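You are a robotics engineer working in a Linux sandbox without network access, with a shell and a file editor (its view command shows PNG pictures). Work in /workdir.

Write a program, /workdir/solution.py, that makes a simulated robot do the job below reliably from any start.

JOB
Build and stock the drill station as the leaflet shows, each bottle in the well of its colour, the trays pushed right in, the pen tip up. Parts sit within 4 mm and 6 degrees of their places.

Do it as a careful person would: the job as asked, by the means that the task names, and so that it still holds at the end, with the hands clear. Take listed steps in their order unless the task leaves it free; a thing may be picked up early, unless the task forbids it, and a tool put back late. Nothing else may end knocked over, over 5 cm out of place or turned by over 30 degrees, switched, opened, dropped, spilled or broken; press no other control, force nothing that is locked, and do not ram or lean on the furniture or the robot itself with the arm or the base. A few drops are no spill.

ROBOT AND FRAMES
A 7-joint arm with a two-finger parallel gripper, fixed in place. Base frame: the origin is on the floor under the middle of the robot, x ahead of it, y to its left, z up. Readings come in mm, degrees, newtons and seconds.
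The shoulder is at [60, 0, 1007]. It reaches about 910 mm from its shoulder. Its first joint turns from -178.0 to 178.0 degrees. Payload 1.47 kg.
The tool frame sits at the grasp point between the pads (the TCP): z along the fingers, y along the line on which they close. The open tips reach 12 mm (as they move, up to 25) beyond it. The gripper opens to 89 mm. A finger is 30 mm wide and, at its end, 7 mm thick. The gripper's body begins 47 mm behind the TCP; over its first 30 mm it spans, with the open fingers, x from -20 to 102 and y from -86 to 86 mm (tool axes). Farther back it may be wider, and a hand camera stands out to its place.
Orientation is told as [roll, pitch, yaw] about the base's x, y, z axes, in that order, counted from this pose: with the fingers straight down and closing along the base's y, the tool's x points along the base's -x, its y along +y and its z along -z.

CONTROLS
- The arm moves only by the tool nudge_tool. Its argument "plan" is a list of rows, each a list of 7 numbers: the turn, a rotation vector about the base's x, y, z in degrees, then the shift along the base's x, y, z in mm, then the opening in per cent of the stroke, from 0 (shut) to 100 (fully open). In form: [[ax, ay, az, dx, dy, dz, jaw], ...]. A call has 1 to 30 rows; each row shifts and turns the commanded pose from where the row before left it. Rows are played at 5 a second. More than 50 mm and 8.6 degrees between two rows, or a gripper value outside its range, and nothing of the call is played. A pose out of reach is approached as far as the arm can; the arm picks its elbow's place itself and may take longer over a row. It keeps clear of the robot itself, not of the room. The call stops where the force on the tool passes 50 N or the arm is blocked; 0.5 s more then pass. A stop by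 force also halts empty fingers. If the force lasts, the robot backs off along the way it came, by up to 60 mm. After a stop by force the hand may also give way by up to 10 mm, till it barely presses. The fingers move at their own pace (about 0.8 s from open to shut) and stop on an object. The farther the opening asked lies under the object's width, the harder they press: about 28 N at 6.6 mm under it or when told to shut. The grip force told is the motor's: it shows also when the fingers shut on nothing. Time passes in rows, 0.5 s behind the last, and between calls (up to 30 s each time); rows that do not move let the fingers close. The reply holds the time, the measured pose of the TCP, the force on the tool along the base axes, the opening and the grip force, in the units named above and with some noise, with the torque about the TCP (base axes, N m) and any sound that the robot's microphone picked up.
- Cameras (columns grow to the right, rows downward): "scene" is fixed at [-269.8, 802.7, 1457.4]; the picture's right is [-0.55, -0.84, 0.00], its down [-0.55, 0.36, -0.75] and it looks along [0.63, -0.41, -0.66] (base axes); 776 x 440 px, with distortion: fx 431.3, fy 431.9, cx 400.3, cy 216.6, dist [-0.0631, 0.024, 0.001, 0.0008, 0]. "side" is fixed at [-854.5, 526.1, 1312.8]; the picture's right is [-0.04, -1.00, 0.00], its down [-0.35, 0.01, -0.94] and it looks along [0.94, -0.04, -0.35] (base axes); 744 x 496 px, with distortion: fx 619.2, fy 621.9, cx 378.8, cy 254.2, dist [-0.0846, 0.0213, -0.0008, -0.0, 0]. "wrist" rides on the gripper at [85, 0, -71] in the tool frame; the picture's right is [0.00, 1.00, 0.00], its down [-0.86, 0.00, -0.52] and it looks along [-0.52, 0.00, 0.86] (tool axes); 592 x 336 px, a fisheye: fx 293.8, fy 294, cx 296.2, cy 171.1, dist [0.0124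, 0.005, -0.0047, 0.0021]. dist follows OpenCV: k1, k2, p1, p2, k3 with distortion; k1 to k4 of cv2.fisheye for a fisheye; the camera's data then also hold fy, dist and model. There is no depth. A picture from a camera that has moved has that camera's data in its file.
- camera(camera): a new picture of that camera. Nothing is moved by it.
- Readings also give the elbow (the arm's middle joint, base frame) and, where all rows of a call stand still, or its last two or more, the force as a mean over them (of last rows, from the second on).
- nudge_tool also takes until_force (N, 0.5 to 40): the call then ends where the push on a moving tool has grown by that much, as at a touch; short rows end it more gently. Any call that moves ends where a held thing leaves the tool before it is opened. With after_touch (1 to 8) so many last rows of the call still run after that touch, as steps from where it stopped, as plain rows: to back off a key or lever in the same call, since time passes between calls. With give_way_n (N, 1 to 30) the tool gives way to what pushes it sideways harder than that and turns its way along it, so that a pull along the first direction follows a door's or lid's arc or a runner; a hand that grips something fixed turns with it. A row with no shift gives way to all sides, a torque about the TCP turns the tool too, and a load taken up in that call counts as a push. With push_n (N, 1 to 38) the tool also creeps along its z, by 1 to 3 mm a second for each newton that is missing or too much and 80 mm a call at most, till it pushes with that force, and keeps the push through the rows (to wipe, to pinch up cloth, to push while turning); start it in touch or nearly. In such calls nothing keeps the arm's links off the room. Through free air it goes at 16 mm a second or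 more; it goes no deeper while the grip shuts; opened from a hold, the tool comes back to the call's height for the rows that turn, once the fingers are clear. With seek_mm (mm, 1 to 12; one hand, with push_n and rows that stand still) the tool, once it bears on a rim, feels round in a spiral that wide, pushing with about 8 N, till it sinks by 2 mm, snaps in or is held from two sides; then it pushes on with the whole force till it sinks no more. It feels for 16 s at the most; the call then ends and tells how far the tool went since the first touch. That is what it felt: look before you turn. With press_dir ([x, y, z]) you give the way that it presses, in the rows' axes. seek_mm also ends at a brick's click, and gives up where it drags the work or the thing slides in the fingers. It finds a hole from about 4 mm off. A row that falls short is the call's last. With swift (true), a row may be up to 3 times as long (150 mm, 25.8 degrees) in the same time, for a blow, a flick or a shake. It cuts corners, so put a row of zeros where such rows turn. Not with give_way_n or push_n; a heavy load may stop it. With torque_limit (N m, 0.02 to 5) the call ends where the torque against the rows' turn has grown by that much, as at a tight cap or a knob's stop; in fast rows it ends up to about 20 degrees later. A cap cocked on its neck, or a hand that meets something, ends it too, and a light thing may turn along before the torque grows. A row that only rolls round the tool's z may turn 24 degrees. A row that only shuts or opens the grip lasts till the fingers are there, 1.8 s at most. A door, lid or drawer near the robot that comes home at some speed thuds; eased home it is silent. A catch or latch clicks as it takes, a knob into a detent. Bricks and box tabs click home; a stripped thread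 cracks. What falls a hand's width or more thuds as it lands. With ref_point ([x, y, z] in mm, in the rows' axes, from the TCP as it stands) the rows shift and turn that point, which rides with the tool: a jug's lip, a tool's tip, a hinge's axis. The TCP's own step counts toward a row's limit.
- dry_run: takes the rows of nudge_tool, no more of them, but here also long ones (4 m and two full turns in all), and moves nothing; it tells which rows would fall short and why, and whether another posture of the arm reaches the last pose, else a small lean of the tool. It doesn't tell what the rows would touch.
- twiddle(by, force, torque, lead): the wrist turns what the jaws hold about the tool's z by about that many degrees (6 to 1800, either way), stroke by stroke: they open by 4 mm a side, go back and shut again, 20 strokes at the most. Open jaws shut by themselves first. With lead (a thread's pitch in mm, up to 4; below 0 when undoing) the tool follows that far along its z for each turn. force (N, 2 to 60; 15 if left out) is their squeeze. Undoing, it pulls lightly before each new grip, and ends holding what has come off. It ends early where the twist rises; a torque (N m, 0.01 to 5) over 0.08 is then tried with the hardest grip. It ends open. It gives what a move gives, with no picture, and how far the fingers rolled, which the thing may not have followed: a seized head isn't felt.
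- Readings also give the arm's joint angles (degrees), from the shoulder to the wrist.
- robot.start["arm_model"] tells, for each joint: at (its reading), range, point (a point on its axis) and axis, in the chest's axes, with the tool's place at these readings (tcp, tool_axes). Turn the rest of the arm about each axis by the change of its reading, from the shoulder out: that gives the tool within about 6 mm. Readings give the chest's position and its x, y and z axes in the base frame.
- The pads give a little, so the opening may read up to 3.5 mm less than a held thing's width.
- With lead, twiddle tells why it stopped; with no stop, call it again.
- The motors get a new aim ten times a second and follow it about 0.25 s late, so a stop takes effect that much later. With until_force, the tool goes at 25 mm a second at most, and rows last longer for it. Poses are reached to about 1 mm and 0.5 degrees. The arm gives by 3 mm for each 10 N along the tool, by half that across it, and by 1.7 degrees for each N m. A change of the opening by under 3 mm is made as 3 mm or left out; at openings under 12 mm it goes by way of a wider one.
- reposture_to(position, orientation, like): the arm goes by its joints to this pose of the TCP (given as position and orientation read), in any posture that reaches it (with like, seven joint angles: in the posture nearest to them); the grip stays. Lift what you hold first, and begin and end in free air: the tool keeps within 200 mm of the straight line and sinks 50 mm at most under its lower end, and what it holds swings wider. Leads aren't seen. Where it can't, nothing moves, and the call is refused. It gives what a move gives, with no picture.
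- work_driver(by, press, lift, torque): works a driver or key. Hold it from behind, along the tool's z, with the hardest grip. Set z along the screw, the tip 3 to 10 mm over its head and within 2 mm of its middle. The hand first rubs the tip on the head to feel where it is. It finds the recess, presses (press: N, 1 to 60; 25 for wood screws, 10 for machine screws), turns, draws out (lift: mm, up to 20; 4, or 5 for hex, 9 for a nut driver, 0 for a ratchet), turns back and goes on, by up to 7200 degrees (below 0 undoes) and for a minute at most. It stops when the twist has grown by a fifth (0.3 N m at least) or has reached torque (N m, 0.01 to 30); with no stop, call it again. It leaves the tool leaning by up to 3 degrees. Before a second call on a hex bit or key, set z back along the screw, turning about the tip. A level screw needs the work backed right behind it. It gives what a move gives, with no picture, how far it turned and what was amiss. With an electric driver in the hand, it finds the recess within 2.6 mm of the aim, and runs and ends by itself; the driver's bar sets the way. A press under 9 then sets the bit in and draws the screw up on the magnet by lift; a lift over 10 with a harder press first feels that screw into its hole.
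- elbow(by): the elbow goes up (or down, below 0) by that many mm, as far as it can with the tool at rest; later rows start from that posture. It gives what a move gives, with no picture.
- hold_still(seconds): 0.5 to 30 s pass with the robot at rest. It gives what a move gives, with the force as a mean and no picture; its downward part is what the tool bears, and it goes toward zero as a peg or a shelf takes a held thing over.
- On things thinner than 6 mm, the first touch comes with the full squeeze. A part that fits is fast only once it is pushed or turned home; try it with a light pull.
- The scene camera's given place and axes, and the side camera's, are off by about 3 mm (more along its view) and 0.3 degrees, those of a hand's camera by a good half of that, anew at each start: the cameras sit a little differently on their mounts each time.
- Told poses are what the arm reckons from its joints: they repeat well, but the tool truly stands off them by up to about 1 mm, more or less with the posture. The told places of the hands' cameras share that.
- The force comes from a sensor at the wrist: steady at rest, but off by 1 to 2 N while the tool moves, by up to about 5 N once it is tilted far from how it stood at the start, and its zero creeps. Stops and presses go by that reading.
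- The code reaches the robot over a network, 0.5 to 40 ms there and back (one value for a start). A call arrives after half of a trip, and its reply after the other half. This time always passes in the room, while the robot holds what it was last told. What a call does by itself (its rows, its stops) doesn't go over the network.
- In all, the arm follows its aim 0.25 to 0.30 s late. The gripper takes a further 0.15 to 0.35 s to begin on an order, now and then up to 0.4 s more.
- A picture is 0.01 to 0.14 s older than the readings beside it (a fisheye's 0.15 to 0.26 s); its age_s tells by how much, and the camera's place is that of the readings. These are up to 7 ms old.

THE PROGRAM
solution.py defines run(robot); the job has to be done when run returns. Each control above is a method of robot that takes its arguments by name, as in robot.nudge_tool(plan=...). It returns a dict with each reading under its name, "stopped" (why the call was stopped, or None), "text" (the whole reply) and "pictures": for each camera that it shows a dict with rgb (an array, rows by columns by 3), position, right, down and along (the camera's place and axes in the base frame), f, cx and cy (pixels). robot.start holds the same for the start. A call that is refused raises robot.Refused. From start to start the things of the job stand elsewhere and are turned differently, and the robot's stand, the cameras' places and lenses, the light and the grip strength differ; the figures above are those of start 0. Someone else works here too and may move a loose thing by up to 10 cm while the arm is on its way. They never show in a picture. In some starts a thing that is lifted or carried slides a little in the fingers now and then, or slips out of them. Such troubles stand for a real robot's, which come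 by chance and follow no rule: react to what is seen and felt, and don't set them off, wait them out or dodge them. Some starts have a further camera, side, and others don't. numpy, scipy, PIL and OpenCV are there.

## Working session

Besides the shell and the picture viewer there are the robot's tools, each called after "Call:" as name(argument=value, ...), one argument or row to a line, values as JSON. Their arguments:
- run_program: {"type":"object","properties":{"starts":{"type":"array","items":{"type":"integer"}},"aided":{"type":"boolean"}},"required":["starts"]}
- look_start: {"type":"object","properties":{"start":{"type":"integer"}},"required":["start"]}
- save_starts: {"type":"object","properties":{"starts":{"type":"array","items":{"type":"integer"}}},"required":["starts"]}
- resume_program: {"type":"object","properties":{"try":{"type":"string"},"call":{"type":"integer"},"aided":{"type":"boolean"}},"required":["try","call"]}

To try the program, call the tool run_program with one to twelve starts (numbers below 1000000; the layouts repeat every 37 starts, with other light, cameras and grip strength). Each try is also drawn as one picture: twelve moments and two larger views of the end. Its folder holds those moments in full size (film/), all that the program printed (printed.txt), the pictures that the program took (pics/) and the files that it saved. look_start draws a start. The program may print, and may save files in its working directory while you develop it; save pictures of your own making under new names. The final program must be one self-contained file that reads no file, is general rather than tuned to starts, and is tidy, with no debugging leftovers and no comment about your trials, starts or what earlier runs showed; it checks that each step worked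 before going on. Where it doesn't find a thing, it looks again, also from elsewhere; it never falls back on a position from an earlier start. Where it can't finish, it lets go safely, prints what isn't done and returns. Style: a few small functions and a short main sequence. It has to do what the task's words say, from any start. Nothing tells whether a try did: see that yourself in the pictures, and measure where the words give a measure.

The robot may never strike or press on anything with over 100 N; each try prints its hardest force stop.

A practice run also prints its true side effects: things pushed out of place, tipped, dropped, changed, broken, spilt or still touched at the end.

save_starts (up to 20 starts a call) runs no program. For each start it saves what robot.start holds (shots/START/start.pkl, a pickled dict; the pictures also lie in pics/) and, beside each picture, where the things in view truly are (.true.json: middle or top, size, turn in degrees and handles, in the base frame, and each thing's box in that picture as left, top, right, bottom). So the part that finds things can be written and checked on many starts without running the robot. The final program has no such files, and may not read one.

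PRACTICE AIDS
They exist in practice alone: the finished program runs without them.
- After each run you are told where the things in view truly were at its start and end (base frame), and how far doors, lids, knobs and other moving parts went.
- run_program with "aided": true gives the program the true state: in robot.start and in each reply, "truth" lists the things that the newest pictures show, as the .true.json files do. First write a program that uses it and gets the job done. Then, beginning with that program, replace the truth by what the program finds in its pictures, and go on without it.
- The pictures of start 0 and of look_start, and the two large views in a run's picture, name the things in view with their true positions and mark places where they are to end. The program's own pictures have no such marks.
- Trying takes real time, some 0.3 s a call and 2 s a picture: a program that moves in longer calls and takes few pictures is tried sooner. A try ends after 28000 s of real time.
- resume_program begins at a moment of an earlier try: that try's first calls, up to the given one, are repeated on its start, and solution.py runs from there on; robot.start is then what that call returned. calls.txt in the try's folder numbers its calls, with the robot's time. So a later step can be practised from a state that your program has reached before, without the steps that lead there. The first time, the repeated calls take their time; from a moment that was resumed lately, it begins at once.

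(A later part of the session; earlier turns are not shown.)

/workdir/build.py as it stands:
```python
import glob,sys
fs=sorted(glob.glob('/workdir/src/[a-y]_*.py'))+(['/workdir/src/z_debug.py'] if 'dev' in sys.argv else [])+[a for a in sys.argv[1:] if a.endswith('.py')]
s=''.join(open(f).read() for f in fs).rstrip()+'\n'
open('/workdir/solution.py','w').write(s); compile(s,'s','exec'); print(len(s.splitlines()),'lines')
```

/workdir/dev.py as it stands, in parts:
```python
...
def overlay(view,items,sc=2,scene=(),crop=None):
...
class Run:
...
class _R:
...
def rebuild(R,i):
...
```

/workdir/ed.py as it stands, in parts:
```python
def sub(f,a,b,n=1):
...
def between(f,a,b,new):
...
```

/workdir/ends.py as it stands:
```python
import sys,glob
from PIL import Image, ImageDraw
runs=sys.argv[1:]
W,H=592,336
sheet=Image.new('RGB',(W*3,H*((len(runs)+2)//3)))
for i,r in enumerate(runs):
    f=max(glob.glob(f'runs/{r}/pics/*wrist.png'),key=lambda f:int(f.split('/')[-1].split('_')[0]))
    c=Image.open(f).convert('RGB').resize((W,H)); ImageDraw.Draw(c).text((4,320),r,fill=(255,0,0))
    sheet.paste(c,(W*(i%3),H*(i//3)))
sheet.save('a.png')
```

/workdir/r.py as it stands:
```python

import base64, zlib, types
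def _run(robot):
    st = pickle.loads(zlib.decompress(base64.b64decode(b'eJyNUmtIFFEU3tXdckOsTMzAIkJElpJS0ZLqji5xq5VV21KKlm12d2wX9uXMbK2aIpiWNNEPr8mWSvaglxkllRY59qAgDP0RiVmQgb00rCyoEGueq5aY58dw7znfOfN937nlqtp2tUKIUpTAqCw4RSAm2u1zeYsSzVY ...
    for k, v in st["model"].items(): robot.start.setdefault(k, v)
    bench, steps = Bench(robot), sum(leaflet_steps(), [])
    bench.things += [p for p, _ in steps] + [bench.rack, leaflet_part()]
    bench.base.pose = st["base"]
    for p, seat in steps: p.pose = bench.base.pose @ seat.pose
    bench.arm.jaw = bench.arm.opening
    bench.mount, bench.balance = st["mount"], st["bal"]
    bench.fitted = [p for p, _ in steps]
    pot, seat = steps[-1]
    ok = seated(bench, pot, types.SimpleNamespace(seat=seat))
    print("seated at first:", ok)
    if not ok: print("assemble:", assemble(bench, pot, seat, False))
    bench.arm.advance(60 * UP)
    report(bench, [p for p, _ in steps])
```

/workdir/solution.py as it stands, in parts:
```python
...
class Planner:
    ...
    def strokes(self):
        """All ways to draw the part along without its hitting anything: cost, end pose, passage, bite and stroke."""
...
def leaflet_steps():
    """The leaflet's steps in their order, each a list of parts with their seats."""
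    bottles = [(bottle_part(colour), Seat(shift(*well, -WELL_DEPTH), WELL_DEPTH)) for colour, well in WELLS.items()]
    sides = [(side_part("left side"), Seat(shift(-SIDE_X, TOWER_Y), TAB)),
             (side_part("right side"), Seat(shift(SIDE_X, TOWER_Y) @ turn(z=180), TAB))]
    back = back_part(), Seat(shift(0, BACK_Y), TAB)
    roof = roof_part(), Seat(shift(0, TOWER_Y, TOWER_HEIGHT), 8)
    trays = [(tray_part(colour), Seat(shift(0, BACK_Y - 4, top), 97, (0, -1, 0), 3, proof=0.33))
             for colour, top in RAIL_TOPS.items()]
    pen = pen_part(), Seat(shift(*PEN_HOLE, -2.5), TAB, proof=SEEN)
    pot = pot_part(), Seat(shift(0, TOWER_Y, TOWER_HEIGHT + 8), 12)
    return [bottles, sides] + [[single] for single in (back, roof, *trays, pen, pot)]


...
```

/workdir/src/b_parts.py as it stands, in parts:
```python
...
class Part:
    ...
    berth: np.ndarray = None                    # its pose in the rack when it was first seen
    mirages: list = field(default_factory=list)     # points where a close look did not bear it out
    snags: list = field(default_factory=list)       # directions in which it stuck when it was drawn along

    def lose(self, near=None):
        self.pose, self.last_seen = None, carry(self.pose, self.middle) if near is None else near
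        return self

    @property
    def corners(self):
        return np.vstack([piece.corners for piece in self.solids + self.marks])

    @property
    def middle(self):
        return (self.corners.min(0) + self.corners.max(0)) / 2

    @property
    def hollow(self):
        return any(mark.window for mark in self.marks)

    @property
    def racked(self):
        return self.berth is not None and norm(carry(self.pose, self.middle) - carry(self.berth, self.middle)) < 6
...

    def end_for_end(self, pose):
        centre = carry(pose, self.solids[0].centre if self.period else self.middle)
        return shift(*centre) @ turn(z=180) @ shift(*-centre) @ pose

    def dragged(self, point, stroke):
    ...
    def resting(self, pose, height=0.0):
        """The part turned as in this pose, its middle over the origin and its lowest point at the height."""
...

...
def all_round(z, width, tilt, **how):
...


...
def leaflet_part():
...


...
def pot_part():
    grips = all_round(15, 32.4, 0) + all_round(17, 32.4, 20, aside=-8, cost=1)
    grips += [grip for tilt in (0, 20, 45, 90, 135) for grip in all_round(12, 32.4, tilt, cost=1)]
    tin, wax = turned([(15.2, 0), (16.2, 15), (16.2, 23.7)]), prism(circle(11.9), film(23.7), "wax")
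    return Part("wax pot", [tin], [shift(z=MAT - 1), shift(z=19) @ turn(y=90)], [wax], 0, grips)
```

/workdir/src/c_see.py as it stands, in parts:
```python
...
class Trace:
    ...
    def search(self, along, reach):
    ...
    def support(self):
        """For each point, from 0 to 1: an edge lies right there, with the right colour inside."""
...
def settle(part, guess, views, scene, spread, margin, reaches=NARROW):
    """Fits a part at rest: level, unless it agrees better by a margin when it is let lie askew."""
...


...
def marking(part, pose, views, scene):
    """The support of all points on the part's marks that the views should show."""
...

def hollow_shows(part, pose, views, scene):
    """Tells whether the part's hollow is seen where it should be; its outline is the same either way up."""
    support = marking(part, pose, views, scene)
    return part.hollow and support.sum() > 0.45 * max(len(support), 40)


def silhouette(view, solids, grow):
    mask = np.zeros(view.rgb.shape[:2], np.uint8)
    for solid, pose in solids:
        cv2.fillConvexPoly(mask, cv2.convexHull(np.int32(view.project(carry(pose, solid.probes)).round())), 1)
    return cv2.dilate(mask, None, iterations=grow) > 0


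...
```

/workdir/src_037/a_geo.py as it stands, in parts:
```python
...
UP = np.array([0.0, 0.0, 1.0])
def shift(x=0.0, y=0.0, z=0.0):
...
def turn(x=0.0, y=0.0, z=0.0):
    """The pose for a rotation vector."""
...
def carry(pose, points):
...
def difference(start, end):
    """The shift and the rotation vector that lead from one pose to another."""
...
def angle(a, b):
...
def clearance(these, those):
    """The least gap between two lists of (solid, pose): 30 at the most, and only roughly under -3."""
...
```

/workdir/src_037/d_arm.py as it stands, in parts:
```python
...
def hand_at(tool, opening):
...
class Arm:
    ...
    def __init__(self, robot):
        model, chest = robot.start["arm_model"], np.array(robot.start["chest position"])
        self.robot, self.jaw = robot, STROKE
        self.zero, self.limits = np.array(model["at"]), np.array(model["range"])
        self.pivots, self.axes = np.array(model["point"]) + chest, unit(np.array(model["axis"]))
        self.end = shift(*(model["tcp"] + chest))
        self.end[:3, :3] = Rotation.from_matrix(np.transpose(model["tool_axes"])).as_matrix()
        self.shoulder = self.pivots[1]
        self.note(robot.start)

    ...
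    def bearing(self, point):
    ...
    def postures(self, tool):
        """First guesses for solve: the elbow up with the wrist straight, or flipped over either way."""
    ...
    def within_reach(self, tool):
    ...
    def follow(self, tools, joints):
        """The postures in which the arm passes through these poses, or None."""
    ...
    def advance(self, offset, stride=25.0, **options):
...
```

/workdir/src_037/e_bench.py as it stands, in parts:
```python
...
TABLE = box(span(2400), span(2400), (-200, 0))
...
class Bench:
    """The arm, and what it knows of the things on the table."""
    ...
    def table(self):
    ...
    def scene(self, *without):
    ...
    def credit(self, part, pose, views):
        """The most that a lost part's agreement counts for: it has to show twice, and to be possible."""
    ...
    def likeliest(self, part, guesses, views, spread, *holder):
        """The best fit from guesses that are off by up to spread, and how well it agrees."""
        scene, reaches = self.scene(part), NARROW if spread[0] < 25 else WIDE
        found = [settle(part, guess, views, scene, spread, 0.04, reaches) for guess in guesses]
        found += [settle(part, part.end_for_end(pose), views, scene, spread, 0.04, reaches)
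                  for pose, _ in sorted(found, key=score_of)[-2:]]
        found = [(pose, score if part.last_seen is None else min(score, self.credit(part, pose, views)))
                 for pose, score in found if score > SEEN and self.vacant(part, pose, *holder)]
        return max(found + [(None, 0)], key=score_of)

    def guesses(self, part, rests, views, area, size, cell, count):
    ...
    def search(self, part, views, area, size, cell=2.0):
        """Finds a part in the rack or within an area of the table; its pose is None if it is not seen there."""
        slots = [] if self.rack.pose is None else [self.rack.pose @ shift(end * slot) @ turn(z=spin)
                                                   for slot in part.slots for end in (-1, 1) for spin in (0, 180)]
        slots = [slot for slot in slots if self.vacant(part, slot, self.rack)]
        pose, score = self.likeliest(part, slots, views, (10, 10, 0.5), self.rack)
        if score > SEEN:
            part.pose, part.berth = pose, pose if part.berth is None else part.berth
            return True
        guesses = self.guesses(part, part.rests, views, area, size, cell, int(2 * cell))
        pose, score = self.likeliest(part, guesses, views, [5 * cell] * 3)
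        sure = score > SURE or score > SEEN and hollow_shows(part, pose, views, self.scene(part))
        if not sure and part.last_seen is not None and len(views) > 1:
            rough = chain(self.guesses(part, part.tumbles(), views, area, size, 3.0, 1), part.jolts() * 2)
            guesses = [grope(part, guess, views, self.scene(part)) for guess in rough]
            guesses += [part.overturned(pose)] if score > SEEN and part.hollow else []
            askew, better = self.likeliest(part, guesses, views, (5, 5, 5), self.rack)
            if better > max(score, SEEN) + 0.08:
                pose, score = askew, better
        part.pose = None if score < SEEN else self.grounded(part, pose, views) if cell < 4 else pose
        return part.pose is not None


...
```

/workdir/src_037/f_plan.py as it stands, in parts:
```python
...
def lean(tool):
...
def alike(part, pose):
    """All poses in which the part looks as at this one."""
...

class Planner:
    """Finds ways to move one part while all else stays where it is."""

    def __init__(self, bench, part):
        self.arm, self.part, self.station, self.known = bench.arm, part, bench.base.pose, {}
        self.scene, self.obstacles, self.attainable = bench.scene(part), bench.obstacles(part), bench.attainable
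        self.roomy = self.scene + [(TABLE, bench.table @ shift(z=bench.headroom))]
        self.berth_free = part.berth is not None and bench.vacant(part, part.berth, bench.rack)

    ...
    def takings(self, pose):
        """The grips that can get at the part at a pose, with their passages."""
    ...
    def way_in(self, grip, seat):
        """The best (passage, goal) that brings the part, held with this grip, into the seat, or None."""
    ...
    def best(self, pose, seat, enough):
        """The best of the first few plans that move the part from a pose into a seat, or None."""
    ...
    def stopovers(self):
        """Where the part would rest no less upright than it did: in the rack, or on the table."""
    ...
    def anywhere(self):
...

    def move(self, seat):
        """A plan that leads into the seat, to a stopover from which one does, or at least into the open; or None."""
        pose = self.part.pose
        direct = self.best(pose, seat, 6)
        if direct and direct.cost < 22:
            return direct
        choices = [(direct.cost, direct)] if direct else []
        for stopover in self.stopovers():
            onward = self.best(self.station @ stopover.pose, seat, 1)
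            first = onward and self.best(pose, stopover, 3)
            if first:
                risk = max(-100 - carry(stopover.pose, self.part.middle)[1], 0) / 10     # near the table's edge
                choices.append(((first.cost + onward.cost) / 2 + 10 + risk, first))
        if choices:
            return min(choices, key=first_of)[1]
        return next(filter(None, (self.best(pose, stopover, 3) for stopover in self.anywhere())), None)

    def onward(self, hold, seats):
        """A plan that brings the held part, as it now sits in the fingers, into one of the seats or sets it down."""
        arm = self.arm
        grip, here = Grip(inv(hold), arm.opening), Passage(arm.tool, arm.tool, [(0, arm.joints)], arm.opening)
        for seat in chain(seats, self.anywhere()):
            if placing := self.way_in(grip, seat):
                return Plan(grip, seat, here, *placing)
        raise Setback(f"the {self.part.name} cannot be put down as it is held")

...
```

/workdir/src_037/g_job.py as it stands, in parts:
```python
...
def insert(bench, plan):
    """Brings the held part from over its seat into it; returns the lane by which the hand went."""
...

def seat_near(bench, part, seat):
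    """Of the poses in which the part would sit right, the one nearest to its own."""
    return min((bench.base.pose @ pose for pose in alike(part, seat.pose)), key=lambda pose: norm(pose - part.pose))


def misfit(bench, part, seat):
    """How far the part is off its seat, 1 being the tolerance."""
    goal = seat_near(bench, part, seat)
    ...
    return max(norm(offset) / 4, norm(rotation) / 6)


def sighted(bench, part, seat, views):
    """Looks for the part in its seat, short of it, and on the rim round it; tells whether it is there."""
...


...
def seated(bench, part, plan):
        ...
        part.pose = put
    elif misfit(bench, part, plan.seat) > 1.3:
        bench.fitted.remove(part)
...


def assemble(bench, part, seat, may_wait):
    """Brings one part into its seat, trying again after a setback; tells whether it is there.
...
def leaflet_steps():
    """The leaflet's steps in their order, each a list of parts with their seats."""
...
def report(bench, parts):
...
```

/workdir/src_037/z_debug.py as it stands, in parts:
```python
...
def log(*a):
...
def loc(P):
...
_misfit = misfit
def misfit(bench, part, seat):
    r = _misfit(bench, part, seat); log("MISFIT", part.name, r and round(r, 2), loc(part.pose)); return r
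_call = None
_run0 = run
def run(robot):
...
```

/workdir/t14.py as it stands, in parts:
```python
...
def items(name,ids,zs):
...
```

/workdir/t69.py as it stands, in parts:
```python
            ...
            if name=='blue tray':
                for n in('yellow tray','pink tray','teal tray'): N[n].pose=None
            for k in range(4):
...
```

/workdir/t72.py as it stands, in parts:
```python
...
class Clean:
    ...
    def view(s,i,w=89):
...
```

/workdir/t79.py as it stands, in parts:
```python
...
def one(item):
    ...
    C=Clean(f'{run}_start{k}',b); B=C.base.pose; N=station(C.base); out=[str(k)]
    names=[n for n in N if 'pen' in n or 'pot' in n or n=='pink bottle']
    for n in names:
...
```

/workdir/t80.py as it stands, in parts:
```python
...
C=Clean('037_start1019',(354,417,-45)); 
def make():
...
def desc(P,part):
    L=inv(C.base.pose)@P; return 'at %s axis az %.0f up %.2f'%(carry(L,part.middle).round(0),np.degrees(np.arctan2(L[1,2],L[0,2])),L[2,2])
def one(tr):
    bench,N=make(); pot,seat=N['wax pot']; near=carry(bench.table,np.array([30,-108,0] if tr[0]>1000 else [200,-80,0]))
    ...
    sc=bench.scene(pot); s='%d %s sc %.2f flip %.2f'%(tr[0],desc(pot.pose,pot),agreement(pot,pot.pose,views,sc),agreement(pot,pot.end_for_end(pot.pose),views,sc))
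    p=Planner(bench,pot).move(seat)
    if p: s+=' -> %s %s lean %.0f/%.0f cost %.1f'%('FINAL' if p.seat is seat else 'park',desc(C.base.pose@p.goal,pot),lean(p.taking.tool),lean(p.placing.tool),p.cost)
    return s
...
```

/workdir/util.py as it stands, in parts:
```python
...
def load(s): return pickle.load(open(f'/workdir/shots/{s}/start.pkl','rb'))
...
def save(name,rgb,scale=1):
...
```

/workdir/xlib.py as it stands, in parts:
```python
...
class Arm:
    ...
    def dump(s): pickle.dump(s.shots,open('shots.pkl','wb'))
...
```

```bash
cd /workdir; cp src_037/b_parts.py src/b_parts.py; python - <<'E'
from ed import *
sub('b_parts.py','''    @property
    def racked(self):''','''    @property
    def lidded(self):
        """Whether a patch of colour is all that tells its top from its bottom."""
        return not self.period and any(mark.colour for mark in self.marks)

    @property
    def racked(self):''')
sub('c_see.py','''def silhouette(view, solids, grow):''','''def lid_bonus(part, pose, views, scene):
    """What a lid adds to the part's agreement where it shows, or takes from it where it should and does not."""
    return 0.15 * np.clip((marking(part, pose, views, scene) - 0.25).sum() / 12, -1, 1) if part.lidded else 0.0


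def silhouette(view, solids, grow):''')
sub('c_see.py','''    support = marking(part, pose, views, scene)
    return part.hollow and support.sum()''','''    support = marking(part, pose, views, scene)
    return part.hollow and support.sum()''')
sub('e_bench.py','''        found = [(pose, score if part.last_seen is None''','''        found = [(pose, score + lid_bonus(part, pose, views, scene)) for pose, score in found]
        found = [(pose, score if part.last_seen is None''')
between('f_plan.py','    def move(self, seat):','    def onward(self, hold, seats):','''    def elsewhere(self, stopovers):
        return (stopover for stopover in stopovers if misfit(self.station, self.part, stopover) > 2)

    def detours(self, seats):
        """Plans to the stopovers from which a second one leads into one of the seats, each with the cost of the two."""
        for stopover in self.elsewhere(self.stopovers()):
            onward = next(filter(None, (self.best(self.station @ stopover.pose, seat, 1) for seat in seats)), None)
            if first := onward and self.best(self.part.pose, stopover, 3):
                risk = max(-100 - carry(stopover.pose, self.part.middle)[1], 0) / 10     # near the table's edge
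                yield (first.cost + onward.cost) / 2 + 10 + risk, first

    def move(self, seat):
        """A plan that leads into the seat, to a stopover on the way there, or at least into the open; or None."""
        pose = self.part.pose
        direct = self.best(pose, seat, 6)
        if direct and direct.cost < 22:
            return direct
        choices = ([(direct.cost, direct)] if direct else []) + list(self.detours([seat]))
        if not choices and any(self.takings(pose)):
            gates = [stopover for stopover in self.stopovers() if self.best(self.station @ stopover.pose, seat, 1)]
            choices = list(self.detours(gates))
        if choices:
            return min(choices, key=first_of)[1]
        return next(filter(None, (self.best(pose, stopover, 3) for stopover in self.elsewhere(self.anywhere()))), None)

''')
# seat_near / misfit move to the planning section
s=open('src/g_job.py').read(); a=s.index('def seat_near('); b=s.index('def sighted(')
open('src/g_job.py','w').write(s[:a]+s[b:])
sub('f_plan.py','''class Planner:''','''def seat_near(station, part, seat):
    """Of the poses in which the part would sit right, the one nearest to its own."""
    return min((station @ pose for pose in alike(part, seat.pose)), key=lambda pose: norm(pose - part.pose))


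def misfit(station, part, seat):
    """How far the part is off a seat, 1 being the tolerance."""
    goal = seat_near(station, part, seat)
    offset, rotation = difference(goal @ shift(*part.middle), part.pose @ shift(*part.middle))
    return max(norm(offset) / 4, norm(rotation) / 6)


class Planner:''')
sub('g_job.py','seat_near(bench, part, seat)','seat_near(bench.base.pose, part, seat)')
sub('g_job.py','misfit(bench, part, seat)','misfit(bench.base.pose, part, seat)')
sub('g_job.py','misfit(bench, part, plan.seat)','misfit(bench.base.pose, part, plan.seat)')
sub('z_debug.py','''    r = _misfit(bench, part, seat); log("MISFIT", part.name, r and round(r, 2), loc(part.pose)); return r''','''    r = _misfit(bench, part, seat)
    if seat.final: log("MISFIT", part.name, r and round(r, 2), loc(part.pose))
    return r''')
E
cat ed.py; grep -n "def move" -B3 -A3 src/f_plan.py | head -20; grep -n "def onward" src/f_plan.py; python - <<'E'
import re
s=open('/workdir/t80.py').read()
s=s.replace("    p=Planner(bench,pot).move(seat)\n","    s+=' bonus %.2f/%.2f'%(lid_bonus(pot,pot.pose,views,sc),lid_bonus(pot,pot.end_for_end(pot.pose),views,sc)); import time; t=time.time()\n    p=Planner(bench,pot).move(seat); s+=' %.0fs'%(time.time()-t)\n")
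open('/workdir/t80.py','w').write(s)
E
time python t80.py
```

```text
def sub(f,a,b,n=1):
    f='/workdir/src/'+f; s=open(f).read(); assert s.count(a)==n,(f,a,s.count(a)); open(f,'w').write(s.replace(a,b))
def between(f,a,b,new):
    f='/workdir/src/'+f; s=open(f).read(); i=s.index(a); j=s.index(b,i+1) if b else len(s); open(f,'w').write(s[:i]+new+s[j:])
160-                risk = max(-100 - carry(stopover.pose, self.part.middle)[1], 0) / 10     # near the table's edge
161-                yield (first.cost + onward.cost) / 2 + 10 + risk, first
162-
163:    def move(self, seat):
164-        """A plan that leads into the seat, to a stopover on the way there, or at least into the open; or None."""
165-        pose = self.part.pose
166-        direct = self.best(pose, seat, 6)
177:    def onward(self, hold, seats):
984 at [190. -62.   0.] axis az -159 up 0.00 sc 0.56 flip 0.49 bonus 0.01/-0.14 21s -> park at [  60. -108.   -6.] axis az -0 up 0.00 lean 0/30 cost 12.8
1035 at [  58. -109.   -6.] axis az -3 up 0.00 sc 0.57 flip 0.56 bonus 0.07/-0.06 19s -> park at [  30. -108.   -6.] axis az -30 up 0.00 lean 30/30 cost 19.3
1072 at [ 69. -91.  -6.] axis az -16 up -0.00 sc 0.63 flip 0.58 bonus 0.08/-0.07 20s -> park at [  60. -108.   -6.] axis az -0 up 0.00 lean 15/30 cost 20.9
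1121 at [  60. -107.   -6.] axis az -1 up 0.00 sc 0.57 flip 0.54 bonus 0.07/-0.07 20s -> park at [  30. -108.   -6.] axis az -30 up 0.00 lean 30/30 cost 19.6
1160 at [  58. -109.   -6.] axis az -2 up 0.00 sc 0.57 flip 0.55 bonus 0.07/-0.07 21s -> park at [  30. -108.   -6.] axis az -30 up 0.00 lean 30/30 cost 19.5
1199 at [ 49. -81.  -5.] axis az 153 up -0.93 sc 0.39 flip 0.18 bonus 0.00/0.00 19s
1218 at [ 48. -93.  -6.] axis az -17 up -0.00 sc 0.54 flip 0.52 bonus 0.02/-0.08 21s -> park at [  60. -108.   -6.] axis az -0 up 0.00 lean 30/30 cost 21.8
1266 at [  58. -108.   -6.] axis az -2 up 0.01 sc 0.58 flip 0.49 bonus 0.09/-0.07 22s -> park at [  30. -108.   -6.] axis az -30 up 0.00 lean 27/30 cost 18.1
1310 at [  62. -107.   -5.] axis az 179 up 0.03 sc 0.60 flip 0.46 bonus 0.07/-0.10 22s -> park at [  60. -108.   -6.] axis az -0 up 0.00 lean 11/30 cost 18.7
1350 at [  27. -110.  -10.] axis az -19 up -1.00 sc 0.62 flip 0.60 bonus 0.00/0.00 23s -> park at [  60. -108.  -10.] axis az -64 up -1.00 lean 44/43 cost 22.6
(1391, 1395, 1398) none
1463 at [  59. -108.   -6.] axis az -178 up -0.96 sc 0.55 flip 0.44 bonus 0.00/0.00 11s -> park at [  30. -108.   -6.] axis az 30 up 0.00 lean 34/45 cost 24.8
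1503 at [  59. -107.   -6.] axis az -1 up 0.02 sc 0.58 flip 0.52 bonus 0.09/-0.07 10s -> park at [  30. -108.   -6.] axis az -30 up 0.00 lean 23/30 cost 17.0
1551 at [  31. -112.  -10.] axis az 87 up 1.00 sc 0.90 flip 0.90 bonus 0.15/0.15 3s -> FINAL at [  0.  -8. 113.] axis az 65 up 1.00 lean 20/20 cost 12.9
real	1m45.199s
user	3m24.010s
sys	0m0.532s
```

```bash
cd /workdir; cat > t84.py <<'E'
from t80 import *
bench,N=make(); pot,seat=N['wax pot']; B=C.base.pose
pot.pose=B@shift(60,-108,-22)@pot.resting(turn(y=90)); pl=Planner(bench,pot)
S=list(pl.stopovers()); gates=[s for s in S if s.pose[2,2]>.9]
print('arm bearing',bench.arm.bearing(pot.pose[:3,3]),'dist',norm(pot.pose[:2,3]-bench.arm.shoulder[:2]))
for st in S[2:9]+S[14:21]:
    T=list(pl.takings(B@st.pose)); tl=sorted(set(round(angle(g.tool[:3,2],-UP)) for g,_ in T))
    print(desc(B@st.pose,pot),len(T),tl,[bool(pl.best(B@st.pose,g,1)) for g in gates])
for g in gates:
    print('gate',[(round(angle(x.tool[:3,2],-UP))) for x in pot.grips[::24] if pl.way_in(x,g)])
x=next(g for g in pot.grips if abs(angle(g.tool[:3,2],-UP)-45)<1)
for st in (S[7],gates[0]):
  for P in alike(pot,B@st.pose)[::2]:
    T=P@x.tool
    if lean(T)<58: print(round(lean(T)),[round(clearance(hand_at(T,32.4+2*gap),pl.obstacles),1) for gap in (8,3)],round(clearance(hand_at(T,40),[(TABLE,bench.table)]),1),bench.arm.within_reach(T),[bench.arm.follow([T],gs) is not None for gs in bench.arm.postures(T)])
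E
python t84.py
```

```text
arm bearing 50.63485287180312 dist 396.453343934287
at [  60. -108.   -6.] axis az -0 up 0.00 2 [90] [False, False]
at [  30. -108.   -6.] axis az -30 up 0.00 3 [45, 90] [False, False]
at [  30. -108.   -6.] axis az 30 up 0.00 3 [90, 135] [False, False]
at [  30. -108.   -6.] axis az -60 up 0.00 3 [45, 90] [False, False]
at [ -30. -108.   -6.] axis az 60 up 0.00 3 [90, 135] [False, False]
at [  60. -108.   -6.] axis az -90 up 0.00 5 [45, 90] [False, False]
at [  60. -108.   -6.] axis az 90 up 0.00 5 [90, 135] [False, False]
at [  30. -135.   -6.] axis az -0 up 0.00 7 [45, 90] [False, False]
at [  30. -135.   -6.] axis az -30 up 0.00 7 [45, 90] [False, False]
at [  30. -135.   -6.] axis az 30 up 0.00 5 [90, 135] [False, False]
at [  30. -135.   -6.] axis az -60 up 0.00 4 [45, 90] [False, False]
at [  30. -135.   -6.] axis az 60 up 0.00 6 [90, 135] [False, False]
at [  30. -135.   -6.] axis az -90 up 0.00 7 [45, 90] [False, False]
at [  30. -135.   -6.] axis az 90 up 0.00 7 [90, 135] [False, False]
gate [0, 20, 20, 0, 20, 20, 45, 45]
gate [0, 20, 20, 0, 20, 20, 45, 45]
52 [np.float64(-7.5), np.float64(-5.7)] -6.1 True [False, True, True, True]
45 [np.float64(-3.1), np.float64(-3.1)] -3.1 True [True, True, True, True]
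52 [np.float64(-7.5), np.float64(-5.7)] -6.1 True [False, True, True, True]
45 [np.float64(-7.7), np.float64(-6.9)] 6.8 True [True, True, True]
45 [np.float64(-13.0), np.float64(-13.9)] 6.8 True [True, True, True]
45 [np.float64(-3.8), np.float64(-3.8)] 6.8 True [True, False, False]
45 [np.float64(-37.0), np.float64(-37.0)] 6.8 True [True, False, False, True]
45 [np.float64(-30.6), np.float64(-30.6)] 6.8 True [True, False, False]
45 [np.float64(-40.4), np.float64(-40.4)] 6.8 True [True, True, True]
45 [np.float64(-20.5), np.float64(-20.5)] 6.8 True [True, True, True]
45 [np.float64(-7.9), np.float64(-5.7)] 6.8 True [True, True, True]
45 [np.float64(7.5), np.float64(6.7)] 6.8 True [True, True, True]
45 [np.float64(7.5), np.float64(6.7)] 6.8 True [True, True, True]
45 [np.float64(7.5), np.float64(6.7)] 6.8 True [True, True, True]
45 [np.float64(7.5), np.float64(6.7)] 6.8 True [True, True, True]
```

```bash
cd /workdir; python - <<'E'
from ed import *
sub('b_parts.py','''    grips += [grip for tilt in (0, 20, 45, 90, 135) for grip in all_round(12, 32.4, tilt, cost=1)]
''','''    grips += [grip for z, tilt in ((12, 0), (12, 20), (12, 45), (15, 55), (12, 90), (9, 125))
              for grip in all_round(z, 32.4, tilt, cost=1)]
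''')
E
time python t80.py
```

```text
984 at [190. -62.   0.] axis az -159 up 0.00 sc 0.56 flip 0.49 bonus 0.01/-0.14 34s -> park at [  60. -108.   -5.] axis az 65 up 1.00 lean 38/55 cost 16.7
1035 at [  58. -109.   -6.] axis az -3 up 0.00 sc 0.57 flip 0.56 bonus 0.07/-0.06 33s -> park at [  60. -108.   -5.] axis az 65 up 1.00 lean 38/55 cost 21.2
1072 at [ 69. -91.  -6.] axis az -16 up -0.00 sc 0.63 flip 0.58 bonus 0.08/-0.07 34s -> park at [  60. -108.   -5.] axis az 65 up 1.00 lean 38/55 cost 22.7
1121 at [  60. -107.   -6.] axis az -1 up 0.00 sc 0.57 flip 0.54 bonus 0.07/-0.07 32s -> park at [  60. -108.   -5.] axis az 65 up 1.00 lean 38/55 cost 21.5
1160 at [  58. -109.   -6.] axis az -2 up 0.00 sc 0.57 flip 0.55 bonus 0.07/-0.07 33s -> park at [  60. -108.   -5.] axis az 65 up 1.00 lean 38/55 cost 21.5
1199 at [ 49. -81.  -5.] axis az 153 up -0.93 sc 0.39 flip 0.18 bonus 0.00/0.00 32s
1218 at [ 48. -93.  -6.] axis az -17 up -0.00 sc 0.54 flip 0.52 bonus 0.02/-0.08 33s -> park at [  60. -108.   -5.] axis az 65 up 1.00 lean 38/55 cost 21.2
1266 at [  58. -108.   -6.] axis az -2 up 0.01 sc 0.58 flip 0.49 bonus 0.09/-0.07 32s -> park at [  60. -108.   -5.] axis az 65 up 1.00 lean 36/55 cost 19.5
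1310 at [  62. -107.   -5.] axis az 179 up 0.03 sc 0.60 flip 0.46 bonus 0.07/-0.10 41s -> park at [  60. -108.   -6.] axis az -90 up 0.00 lean 11/15 cost 10.5
1350 at [  27. -110.  -10.] axis az -19 up -1.00 sc 0.62 flip 0.60 bonus 0.00/0.00 36s -> park at [  30. -135.   -6.] axis az -0 up 0.00 lean 53/38 cost 23.3
(1391, 1395, 1398) none
1463 at [  59. -108.   -6.] axis az -178 up -0.96 sc 0.55 flip 0.44 bonus 0.00/0.00 26s -> park at [  30. -135.   -6.] axis az 180 up 0.00 lean 44/35 cost 16.1
1503 at [  59. -107.   -6.] axis az -1 up 0.02 sc 0.58 flip 0.52 bonus 0.09/-0.07 22s -> park at [  60. -108.   -5.] axis az 65 up 1.00 lean 35/55 cost 17.5
1551 at [  31. -112.  -10.] axis az 87 up 1.00 sc 0.90 flip 0.90 bonus 0.15/0.15 2s -> FINAL at [  0.  -8. 113.] axis az 65 up 1.00 lean 20/20 cost 12.9
real	2m22.685s
user	4m39.753s
sys	0m0.520s
```

```bash
cd /workdir; cat > t85.py <<'E'
from t80 import *
rows=[]
for tr in [(1463,1467,1471),(1391,1395,1398),(1199,1202,1205),(1121,1124,1127)]:
    bench,N=make(); pot,seat=N['wax pot']; near=carry(bench.table,np.array([30,-108,0]))
    pot.pose,pot.last_seen=None,near; sc=bench.scene(pot)
    V=[C.view(i)[0] for i in tr]; area=shift(*near[:2]-bench.table[:2,3])@bench.table
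    print(tr)
    for g in bench.guesses(pot,pot.rests[1:],V,area,(150,150),2.0,4):
        P,s=settle(pot,g,V,sc,[10]*3,.04); print('  ',desc(g,pot),'->',desc(P,pot),round(s,2),round(lid_bonus(pot,P,V,sc),2))
    at={1463:(58,-108),1391:(30,-108),1199:(52,-88),1121:(60,-107)}[tr[0]]
    R=[settle(pot,C.base.pose@shift(at[0]+dx,at[1]+dy,-22)@turn(z=a)@pot.resting(turn(y=90)),V,sc,[10]*3,.04) for a in range(0,360,30) for dx,dy in ((0,0),(5,0),(-5,0),(0,5))]
    P,s=max(R,key=lambda r:r[1]+lid_bonus(pot,r[0],V,sc)); print('  best',desc(P,pot),round(s,2),round(lid_bonus(pot,P,V,sc),2),round(bench.credit(pot,P,V),2))
    rows.append(np.hstack([cv2.resize(overlay(v,[(pot,P)],6,sc,60),(200,200)) for v in V]))
cv2.imwrite('a.png',np.vstack([np.hstack(rows[:2]),np.hstack(rows[2:])])[...,::-1])
E
python t85.py
```

```text
(1463, 1467, 1471)
   at [  62. -104.   -3.] axis az 92 up 0.00 -> at [  63. -104.    1.] axis az 91 up -0.00 0.3 -0.05
   at [ 60. -80.  -3.] axis az 92 up 0.00 -> at [ 58. -79.  -2.] axis az 90 up -0.00 0.35 -0.0
   at [ 68. -80.  -3.] axis az 85 up 0.00 -> at [ 67. -79.  -1.] axis az 90 up 0.00 0.35 -0.0
   at [ 60. -90.  -3.] axis az -92 up 0.00 -> at [ 60. -93.  -6.] axis az -92 up -0.00 0.21 -0.05
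  best at [  58. -108.   -7.] axis az -3 up 0.00 0.55 0.06 0.75
(1391, 1395, 1398)
   at [  34. -114.   -3.] axis az 127 up 0.00 -> at [  35. -115.   -3.] axis az 130 up 0.00 0.23 -0.07
   at [  28. -106.   -3.] axis az 127 up 0.00 -> at [  29. -108.   -3.] axis az 123 up -0.00 0.31 -0.07
   at [ 20. -94.  -3.] axis az -57 up 0.00 -> at [ 21. -93.  -7.] axis az -61 up -0.15 0.24 -0.03
   at [  44. -120.   -3.] axis az 141 up 0.00 -> at [  44. -121.   -5.] axis az 141 up -0.00 0.19 -0.11
  best at [  30. -109.   -7.] axis az 31 up 0.04 0.59 0.02 0.75
(1199, 1202, 1205)
   at [ 50. -90.  -3.] axis az 78 up 0.00 -> at [ 48. -93.  -4.] axis az 79 up 0.00 0.28 -0.03
   at [ 84. -82.  -3.] axis az 92 up 0.00 -> at [ 86. -81.  -3.] axis az 89 up -0.00 0.29 0.0
   at [ 52. -78.  -3.] axis az -99 up 0.00 -> at [ 52. -75.  -4.] axis az -103 up 0.00 0.24 -0.11
   at [ 74. -86.  -3.] axis az 169 up 0.00 -> at [ 74. -85.  -3.] axis az 166 up -0.00 0.2 -0.06
  best at [ 50. -83.  -6.] axis az -12 up 0.00 0.56 0.09 0.77
(1121, 1124, 1127)
   at [  60. -106.   -3.] axis az -0 up 0.00 -> at [  60. -107.   -6.] axis az -1 up 0.00 0.56 0.09
   at [ 68. -80.  -3.] axis az 85 up 0.00 -> at [ 70. -79.  -3.] axis az 90 up 0.00 0.38 0.0
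   at [ 62. -80.  -3.] axis az 92 up 0.00 -> at [ 60. -79.  -6.] axis az 91 up -0.00 0.36 -0.0
   at [ 62. -90.  -3.] axis az -92 up 0.00 -> at [ 63. -91.  -3.] axis az -91 up -0.00 0.2 -0.06
  best at [  61. -107.   -6.] axis az 1 up 0.00 0.6 0.08 0.87
```

View /workdir/a.png

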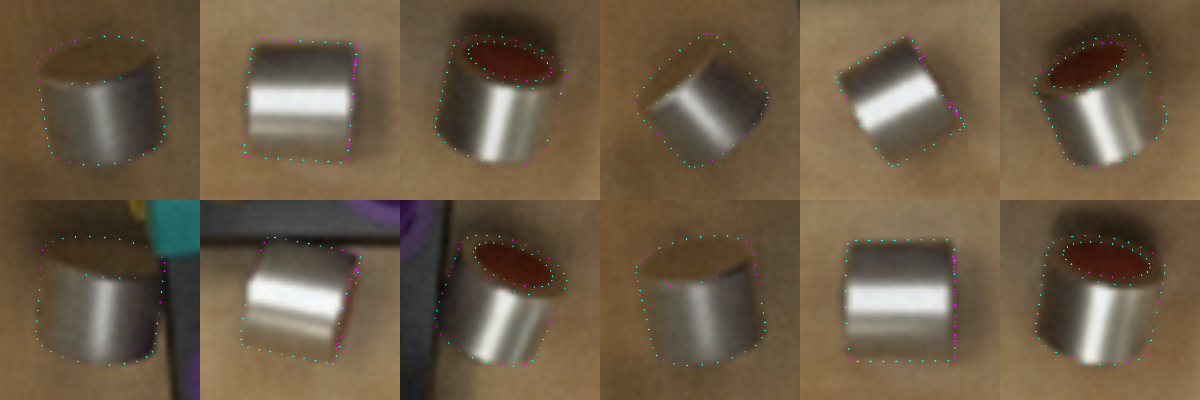

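```bash
cd /workdir; python - <<'E'
from ed import *
sub('b_parts.py','''    def end_for_end(self, pose):
        centre = carry(pose, self.solids[0].centre if self.period else self.middle)
        return shift(*centre) @ turn(z=180) @ shift(*-centre) @ pose
''','''    def swung(self, pose, degrees):
        centre = carry(pose, self.solids[0].centre if self.period else self.middle)
        return shift(*centre) @ turn(z=degrees) @ shift(*-centre) @ pose
''')
sub('e_bench.py','part.end_for_end(pose)','part.swung(pose, 180)')
sub('e_bench.py','''        pose, score = self.likeliest(part, guesses, views, [5 * cell] * 3)
''','''        if part.lidded:                 # on its side it looks much the same whichever way it points
            guesses = [part.swung(guess, spin) for guess in guesses for spin in range(0, 360, 90)]
        pose, score = self.likeliest(part, guesses, views, [5 * cell] * 3)
''')
E
grep -n end_for_end src/*.py; sed -i 's/pot.end_for_end(pot.pose)/pot.swung(pot.pose,180)/g; s/    p=Planner(bench,pot).move(seat); s+=/    p=PLAN and Planner(bench,pot).move(seat); s+=/; s/^def one(tr):/PLAN=len(sys.argv)>1\n&/' t80.py; time python t80.py
```

```text
984 at [190. -62.   0.] axis az -159 up 0.00 sc 0.56 flip 0.49 bonus 0.00/-0.14 0s
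1035 at [  58. -109.   -6.] axis az -3 up -0.00 sc 0.57 flip 0.55 bonus 0.06/-0.06 0s
1072 at [ 69. -91.  -6.] axis az -16 up -0.00 sc 0.62 flip 0.57 bonus 0.08/-0.07 0s
1121 at [  60. -107.   -6.] axis az -1 up 0.00 sc 0.58 flip 0.54 bonus 0.08/-0.07 0s
1160 at [  58. -109.   -6.] axis az -2 up 0.00 sc 0.58 flip 0.56 bonus 0.07/-0.07 0s
1199 at [ 49. -81.  -5.] axis az 153 up -0.93 sc 0.39 flip 0.18 bonus 0.00/0.00 0s
1218 at [ 48. -93.  -6.] axis az -17 up -0.00 sc 0.54 flip 0.52 bonus 0.02/-0.08 0s
1266 at [  58. -108.   -6.] axis az -2 up -0.00 sc 0.57 flip 0.54 bonus 0.09/-0.07 0s
1310 at [  62. -107.   -6.] axis az 180 up 0.00 sc 0.62 flip 0.54 bonus 0.05/-0.09 0s
1350 at [  27. -110.  -10.] axis az -19 up -1.00 sc 0.62 flip 0.60 bonus 0.00/0.00 0s
1391 at [  30. -110.   -5.] axis az 32 up 0.04 sc 0.53 flip 0.48 bonus 0.03/-0.08 0s
1463 at [  58. -108.   -6.] axis az -3 up -0.00 sc 0.55 flip 0.53 bonus 0.06/-0.07 0s
1503 at [  59. -107.   -6.] axis az -1 up -0.00 sc 0.60 flip 0.57 bonus 0.08/-0.07 0s
1551 at [  31. -112.  -10.] axis az 42 up 1.00 sc 0.90 flip 0.90 bonus 0.15/0.15 0s
real	0m43.069s
user	1m23.650s
sys	0m0.451s
```

```bash
cd /workdir; cat > t86.py <<'E'
import os
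from dev import *
def run1(d):
    R=Run(d.split('/')[-1])
    i0=next((i for i,s in enumerate(R.S) if s['poses'].get('wax pot') is not None),0)
    if not i0: return None
    bench,N,seats=rebuild(R,i0); pot=N['wax pot']; P=pot.pose; pot.pose=None
    for n,p in N.items():
        if 'bottle' in n or n=='pen': p.pose=None       # the hardest case: nothing small is known yet
    ok=bench.search(pot,[R.view(i) for i in range(i0)],bench.table@shift(0,-40),(620,240))
    return d,ok and round(norm((pot.pose-P)[:3,3]),1),ok and round(pot.pose[2,2],2)
if __name__=='__main__':
    from multiprocessing import Pool
    ds=[d for d in sorted(glob.glob('runs/0[23][0-9]_*')) if os.path.exists(d+'/states.pkl') and 28<=int(d[5:8])<=33]
    with Pool(2) as P: res=[r for r in P.map(run1,ds) if r]
    print(len(res),[r for r in res if r[1] is False or r[1]>1 or r[2]<.99])
E
time python t86.py; awk '$2>1170 && $2<1197' runs/037_start1019/calls.txt | tr '\n' ';'
python - <<'E'
import sys; sys.path.insert(0,'/workdir')
from t80 import *
pickle.dump(dict(base=C.base.pose,mount=C.mount,bal=C.bal,rack=shift(599.3,244.9,762)@turn(z=-42)),open('/workdir/c1019.pkl','wb'))
E
```

```text
48 [('runs/029_start82', np.float64(0.0), np.float64(0.98))]
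905 1170.5 s nudge_tool;906 1171.2 s nudge_tool;907 1171.3 s camera;908 1172.0 s nudge_tool;909 1172.8 s nudge_tool;910 1173.5 s nudge_tool;911 1174.3 s nudge_tool;912 1176.2 s nudge_tool;913 1178.2 s nudge_tool;914 1180.4 s nudge_tool;915 1182.4 s nudge_tool;916 1183.3 s nudge_tool;917 1184.2 s reposture_to;918 1185.1 s reposture_to;919 1185.9 s reposture_to;920 1187.2 s reposture_to;921 1187.9 s nudge_tool;922 1189.1 s nudge_tool;923 1190.8 s nudge_tool;924 1193.9 s reposture_to;925 1195.7 s nudge_tool;926 1196.4 s nudge_tool;927 1196.5 s camera;
real	3m55.172s
user	7m5.604s
sys	0m3.196s
```

```bash
cd /workdir; cat > mk_r1019.py <<'E'
import pickle,base64,zlib
from util import load
c=pickle.load(open('c1019.pkl','rb')); s0=load(1019%37)
st=dict(c,model={k:s0[k] for k in('arm_model','chest position')})
open('r.py','w').write(f'''
import base64, zlib, types
def _run(robot):
    st = pickle.loads(zlib.decompress(base64.b64decode({base64.b64encode(zlib.compress(pickle.dumps(st)))!r})))
    for k, v in st["model"].items(): robot.start.setdefault(k, v)
    bench, steps = Bench(robot), sum(leaflet_steps(), [])
    bench.things += [p for p, _ in steps] + [bench.rack, leaflet_part()]
    bench.base.pose, bench.rack.pose = st["base"], st["rack"]
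    for p, seat in steps: p.pose = bench.base.pose @ seat.pose
    bench.arm.jaw = bench.arm.opening
    bench.mount, bench.balance = st["mount"], st["bal"]
    bench.fitted = [p for p, _ in steps[:-1]]
    pot, seat = steps[-1]
    pot.lose(bench.arm.tool[:3, 3])
    print("assemble:", assemble(bench, pot, seat, False))
    bench.arm.advance(60 * UP)
    report(bench, [p for p, _ in steps])
''')
E
python mk_r1019.py; python build.py dev r.py
```

```text
1942 lines
```

Call:
resume_program(
  try="037_start1019",
  call=923,
  aided=true,
)

```text
start 1019: the program ran to its end; ended at 1337 s after 99 calls; force stops 0; side effects: none; picture: runs/038_start1019/film.png
truly, at the start (base frame, mm): station base middle [354.0, 417.0, 751.0], turned -45.0 degrees; railed tower side middle [532.0, 305.0, 806.0], turned -42.0 degrees; railed tower side middle [577.0, 265.0, 806.0], turned -42.0 degrees; tower back middle [627.0, 220.0, 801.0], turned -42.0 degrees; tower roof middle [427.0, 168.0, 756.0], turned 55.0 degrees; blue tower tray middle [216.0, 589.0, 752.0], turned -40.0 degrees; pink tower tray middle [49.0, 481.0, 752.0], turned -47.0 degrees; yellow tower tray middle [149.0, 645.0, 752.0], turned -40.0 degrees; teal tower tray middle [144.0, 417.0, 751.0], turned -127.0 degrees; red drill bottle middle [31.0, 592.0, 771.0], turned -99.0 degrees; orange drill bottle middle [538.0, -5.0, 771.0], turned -75.0 degrees; yellow drill bottle middle [56.0, 709.0, 771.0], turned 3.0 degrees; green drill bottle middle [521.0, 134.0, 771.0], turned 41.0 degrees; teal drill bottle middle [-34.0, 553.0, 771.0], turned -40.0 degrees; blue drill bottle middle [660.0, 89.0, 754.0], turned -126.0 degrees; purple drill bottle middle [561.0, 180.0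, 771.0], turned 10.0 degrees
truly, at the end (base frame, mm): station base middle [354.0, 417.0, 751.0], turned -45.0 degrees; railed tower side middle [327.0, 433.0, 806.0], turned -45.0 degrees; railed tower side middle [369.0, 391.0, 806.0], turned 135.0 degrees; tower back middle [386.0, 450.0, 802.0], turned -45.0 degrees; tower roof middle [348.0, 412.0, 866.0], turned 135.0 degrees; blue tower tray middle [340.0, 405.0, 779.0], turned -45.0 degrees; pink tower tray middle [341.0, 405.0, 800.0], turned -45.0 degrees; yellow tower tray middle [340.0, 404.0, 821.0], turned -45.0 degrees; teal tower tray middle [340.0, 405.0, 842.0], turned -45.0 degrees; red drill bottle middle [270.0, 505.0, 771.0], turned -151.0 degrees; orange drill bottle middle [301.0, 473.0, 771.0], turned 14.0 degrees; yellow drill bottle middle [408.0, 365.0, 771.0], turned -119.0 degrees; green drill bottle middle [441.0, 334.0, 771.0], turned 145.0 degrees; teal drill bottle middle [238.0, 472.0, 771.0], turned 18.0 degrees; blue drill bottle middle [269.0, 441.0, 771.0], turned 80.0 degrees; purple drill bottle middle [377.0, 334.0, 771.0], turned 158.0 degrees
assemble: True
not done: nothing
```

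```bash
cd /workdir; grep -E "search|PLAN|SETBACK|MISFIT|INSERT|grip |fit t" runs/038_start1019/log.txt | cut -c1-140; python ends.py 038_start1019; python -c "
from PIL import Image
Image.open('a.png').crop((0,0,592,336)).save('a.png')"
```

```text
1196.3    grip 89.0 -> 88.3 0.0 F [0.0, -0.7, 0.9]
1203.2  search wax pot 3 ([200.7, -57.7, 0.2], 'yaw -160 tilt 90.0 score 0.49')
1203.2 PLAN wax pot PARK[60.0, -108.0, -17.0]up1.0 lean 38/55 cost 16.1 w 32.4 [37.0, -1.0, 1.0, 147.0, -82.0, 25.0, -38.0] [2.0, 31.0, 6.0,
1227.7    grip 48.4 -> 48.4 0.1 F [-0.1, -0.2, 0.9]
1233.9  fit take wax pot pic 3 score 0.91 d [-0.1, 0.4, -0.0] [0.0, 0.0, 4.4]
1238.3  fit take wax pot pic 4 score 0.93 d [0.3, 0.1, 0.2] [-0.0, 0.0, -0.3]
1244.4    grip 0 -> 32.4 27.8 F [0.3, 0.6, 1.1]
1258.9  fit tried wax pot pic 5 score 0.93 d [0.8, -0.7, -1.7] [0.8, 1.3, 0.0]
1258.9  fit tried wax pot pic 5 score 1.00 d [0.4, -0.5, 0.1] [1.3, 2.2, 0.0]
1267.6    grip 42.4 -> 42.0 0.0 F [0.8, -1.1, 0.5]
1277.1    grip 89.0 -> 88.3 0.1 F [0.0, -0.2, 0.6]
1284.7  search wax pot 3 ([58.9, -107.7, -22.0], 'yaw -5 tilt 0.0 score 0.89')
1284.7 PLAN wax pot  lean 20/20 cost 12.3 w 32.4 [44.0, -17.0, -2.0, 147.0, 25.0, 42.0, -76.0] [54.0, -5.0, 0.0, 132.0, 4.0, 33.0, -8.0]
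1290.2    grip 48.4 -> 48.4 0.1 F [0.2, -0.5, 0.9]
1295.6  fit take wax pot pic 9 score 0.97 d [0.3, 0.0, -0.1] [-0.0, 0.0, -3.7]
1303.7  fit take wax pot pic 10 score 0.85 d [0.3, -0.5, -0.0] [-0.0, 0.0, -3.4]
1312.0    grip 0 -> 31.9 28.1 F [0.2, -0.7, 0.7]
1321.1  fit tried wax pot pic 11 score 0.87 d [-0.0, -0.1, 0.2] [0.6, 0.1, 0.0]
1321.1  fit track_base base pic 11 score 0.88 d [0.3, -0.1, 0.0] [-0.0, -0.0, -0.0]
1324.6  fit tried wax pot pic 12 score 0.89 d [0.2, 0.4, -0.1] [0.4, 0.1, 0.0]
1324.6  fit track_base base pic 12 score 0.89 d [0.1, -0.0, -0.0] [-0.0, -0.0, -0.0]
1331.3 INSERT lower_in True to go 0.8 took 7
1332.5    grip 42.4 -> 42.8 0.0 F [0.1, -0.5, 0.4]
1336.0  fit track_base base pic 13 score 0.88 d [-0.1, -0.2, 0.0] [-0.0, -0.0, 0.0]
1336.0 MISFIT wax pot 0.11 [0.0, -8.1, 101.9]
1336.0 MISFIT wax pot 0.11 [0.0, -8.1, 101.9]
```

View /workdir/a.png

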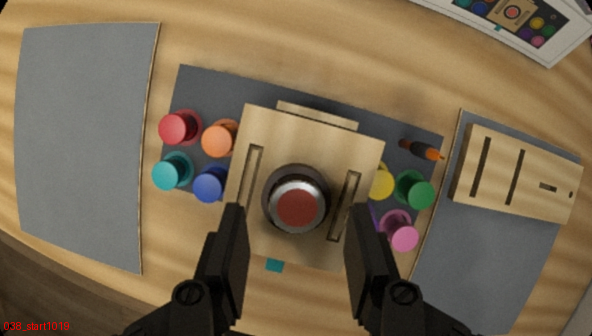

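```bash
cd /workdir; python build.py; rm -rf src_039; cp -r src src_039; awk 'length>120' solution.py | wc -l; grep -c "pickle\|log(" solution.py
cat > t87.py <<'E'
from dev import *
import dev,time
LAY={1019:((354,417,-45),(599.3,244.9,-42)),1015:((473,-7,-86),(549.5,-304,-91)),1013:((493,426,-44),(743,245.5,-43))}
def case(a):
    lay,name,rest,x,y,az=a; (bx,by,byaw),(rx,ry,ryaw)=LAY[lay]
    bench=Bench(dev._R(lay%37)); B=bench.base.pose=shift(bx,by,762)@turn(z=byaw); bench.rack.pose=shift(rx,ry,762)@turn(z=ryaw)
    steps=sum(leaflet_steps(),[]); k=[p.name for p,_ in steps].index(name); part,seat=steps[k]
    for p,s in steps[:k]: p.pose=B@s.pose
    bench.fitted=[p for p,_ in steps[:k]]; bench.things=[bench.base,bench.rack]+[p for p,_ in steps]
    if part.slots: part.berth=bench.rack.pose@shift(-part.slots[0] if 'side' in name else part.slots[0])
    R={'y90':turn(y=90),'y-90':turn(y=-90),'y180':turn(y=180),'x90':turn(x=90)}[rest]
    part.pose=B@shift(x,y,-22)@turn(z=az)@part.resting(R); seq=[]; t=time.time(); rng=np.random.default_rng(1)
    for i in range(6):
        pl=Planner(bench,part); p=pl.move(seat)
        if p and p.seat is seat: seq.append('FINAL'); break
        if p:
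            G=p.goal
            if not p.seat.depth: G=shift(z=-22-carry(G,part.corners)[:,2].min())@G
            part.pose=part.swung(B@shift(*rng.normal(0,1,2))@G,rng.normal(0,2)*(not p.seat.depth)); seq.append('berth' if p.seat.depth else 'park%.0f'%G[2,2])
        else:
            S=sorted(pl.strokes(),key=first_of)
            if not S: seq.append('STUCK'); break
            part.pose=next((s for s in S if any(pl.takings(s[1]))),S[0])[1]; seq.append('rake')
    print(a,' '.join(seq),'%.0fs'%(time.time()-t),flush=True)
if __name__=='__main__':
    from multiprocessing import Pool
    K=[('wax pot','y90'),('wax pot','y180'),('pen','y90'),('pink bottle','y90'),('pink bottle','y180'),('right side','y90'),('right side','y-90'),('back','x90'),('teal tray','y180')]
    L=[(lay,n,r,x,y,az) for lay,x,y,az in ((1015,210,-110,170),(1013,190,-100,20),(1019,230,-120,260),(1015,200,-100,80),(1013,220,-130,200),(1019,190,-110,110)) for n,r in K]
    with Pool(2) as P: P.map(case,L,1)
E
nohup python t87.py > o87.txt 2>&1 &
sleep 45; cat o87.txt
```

```text
1802 lines
0
1
(1015, 'wax pot', 'y90', 210, -110, 170) park1 FINAL 12s
(1015, 'pen', 'y90', 210, -110, 170) FINAL 1s
(1015, 'pink bottle', 'y90', 210, -110, 170) FINAL 2s
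(1015, 'wax pot', 'y180', 210, -110, 170) park0 park1 FINAL 23s
(1015, 'right side', 'y90', 210, -110, 170) park0 berth FINAL 3s
(1015, 'right side', 'y-90', 210, -110, 170) berth FINAL 2s
(1015, 'back', 'x90', 210, -110, 170) berth FINAL 7s
```

```bash
cd /workdir; grep -n "pickle\|log(" solution.py; python -c "
import solution; print('imports fine', solution.run)"
```

```text
404:        self.tones = 150 * np.log(self.rgb + 50)     # edges in the shade count as much as those in the light
imports fine <function run at 0x7f88bf356700>
```

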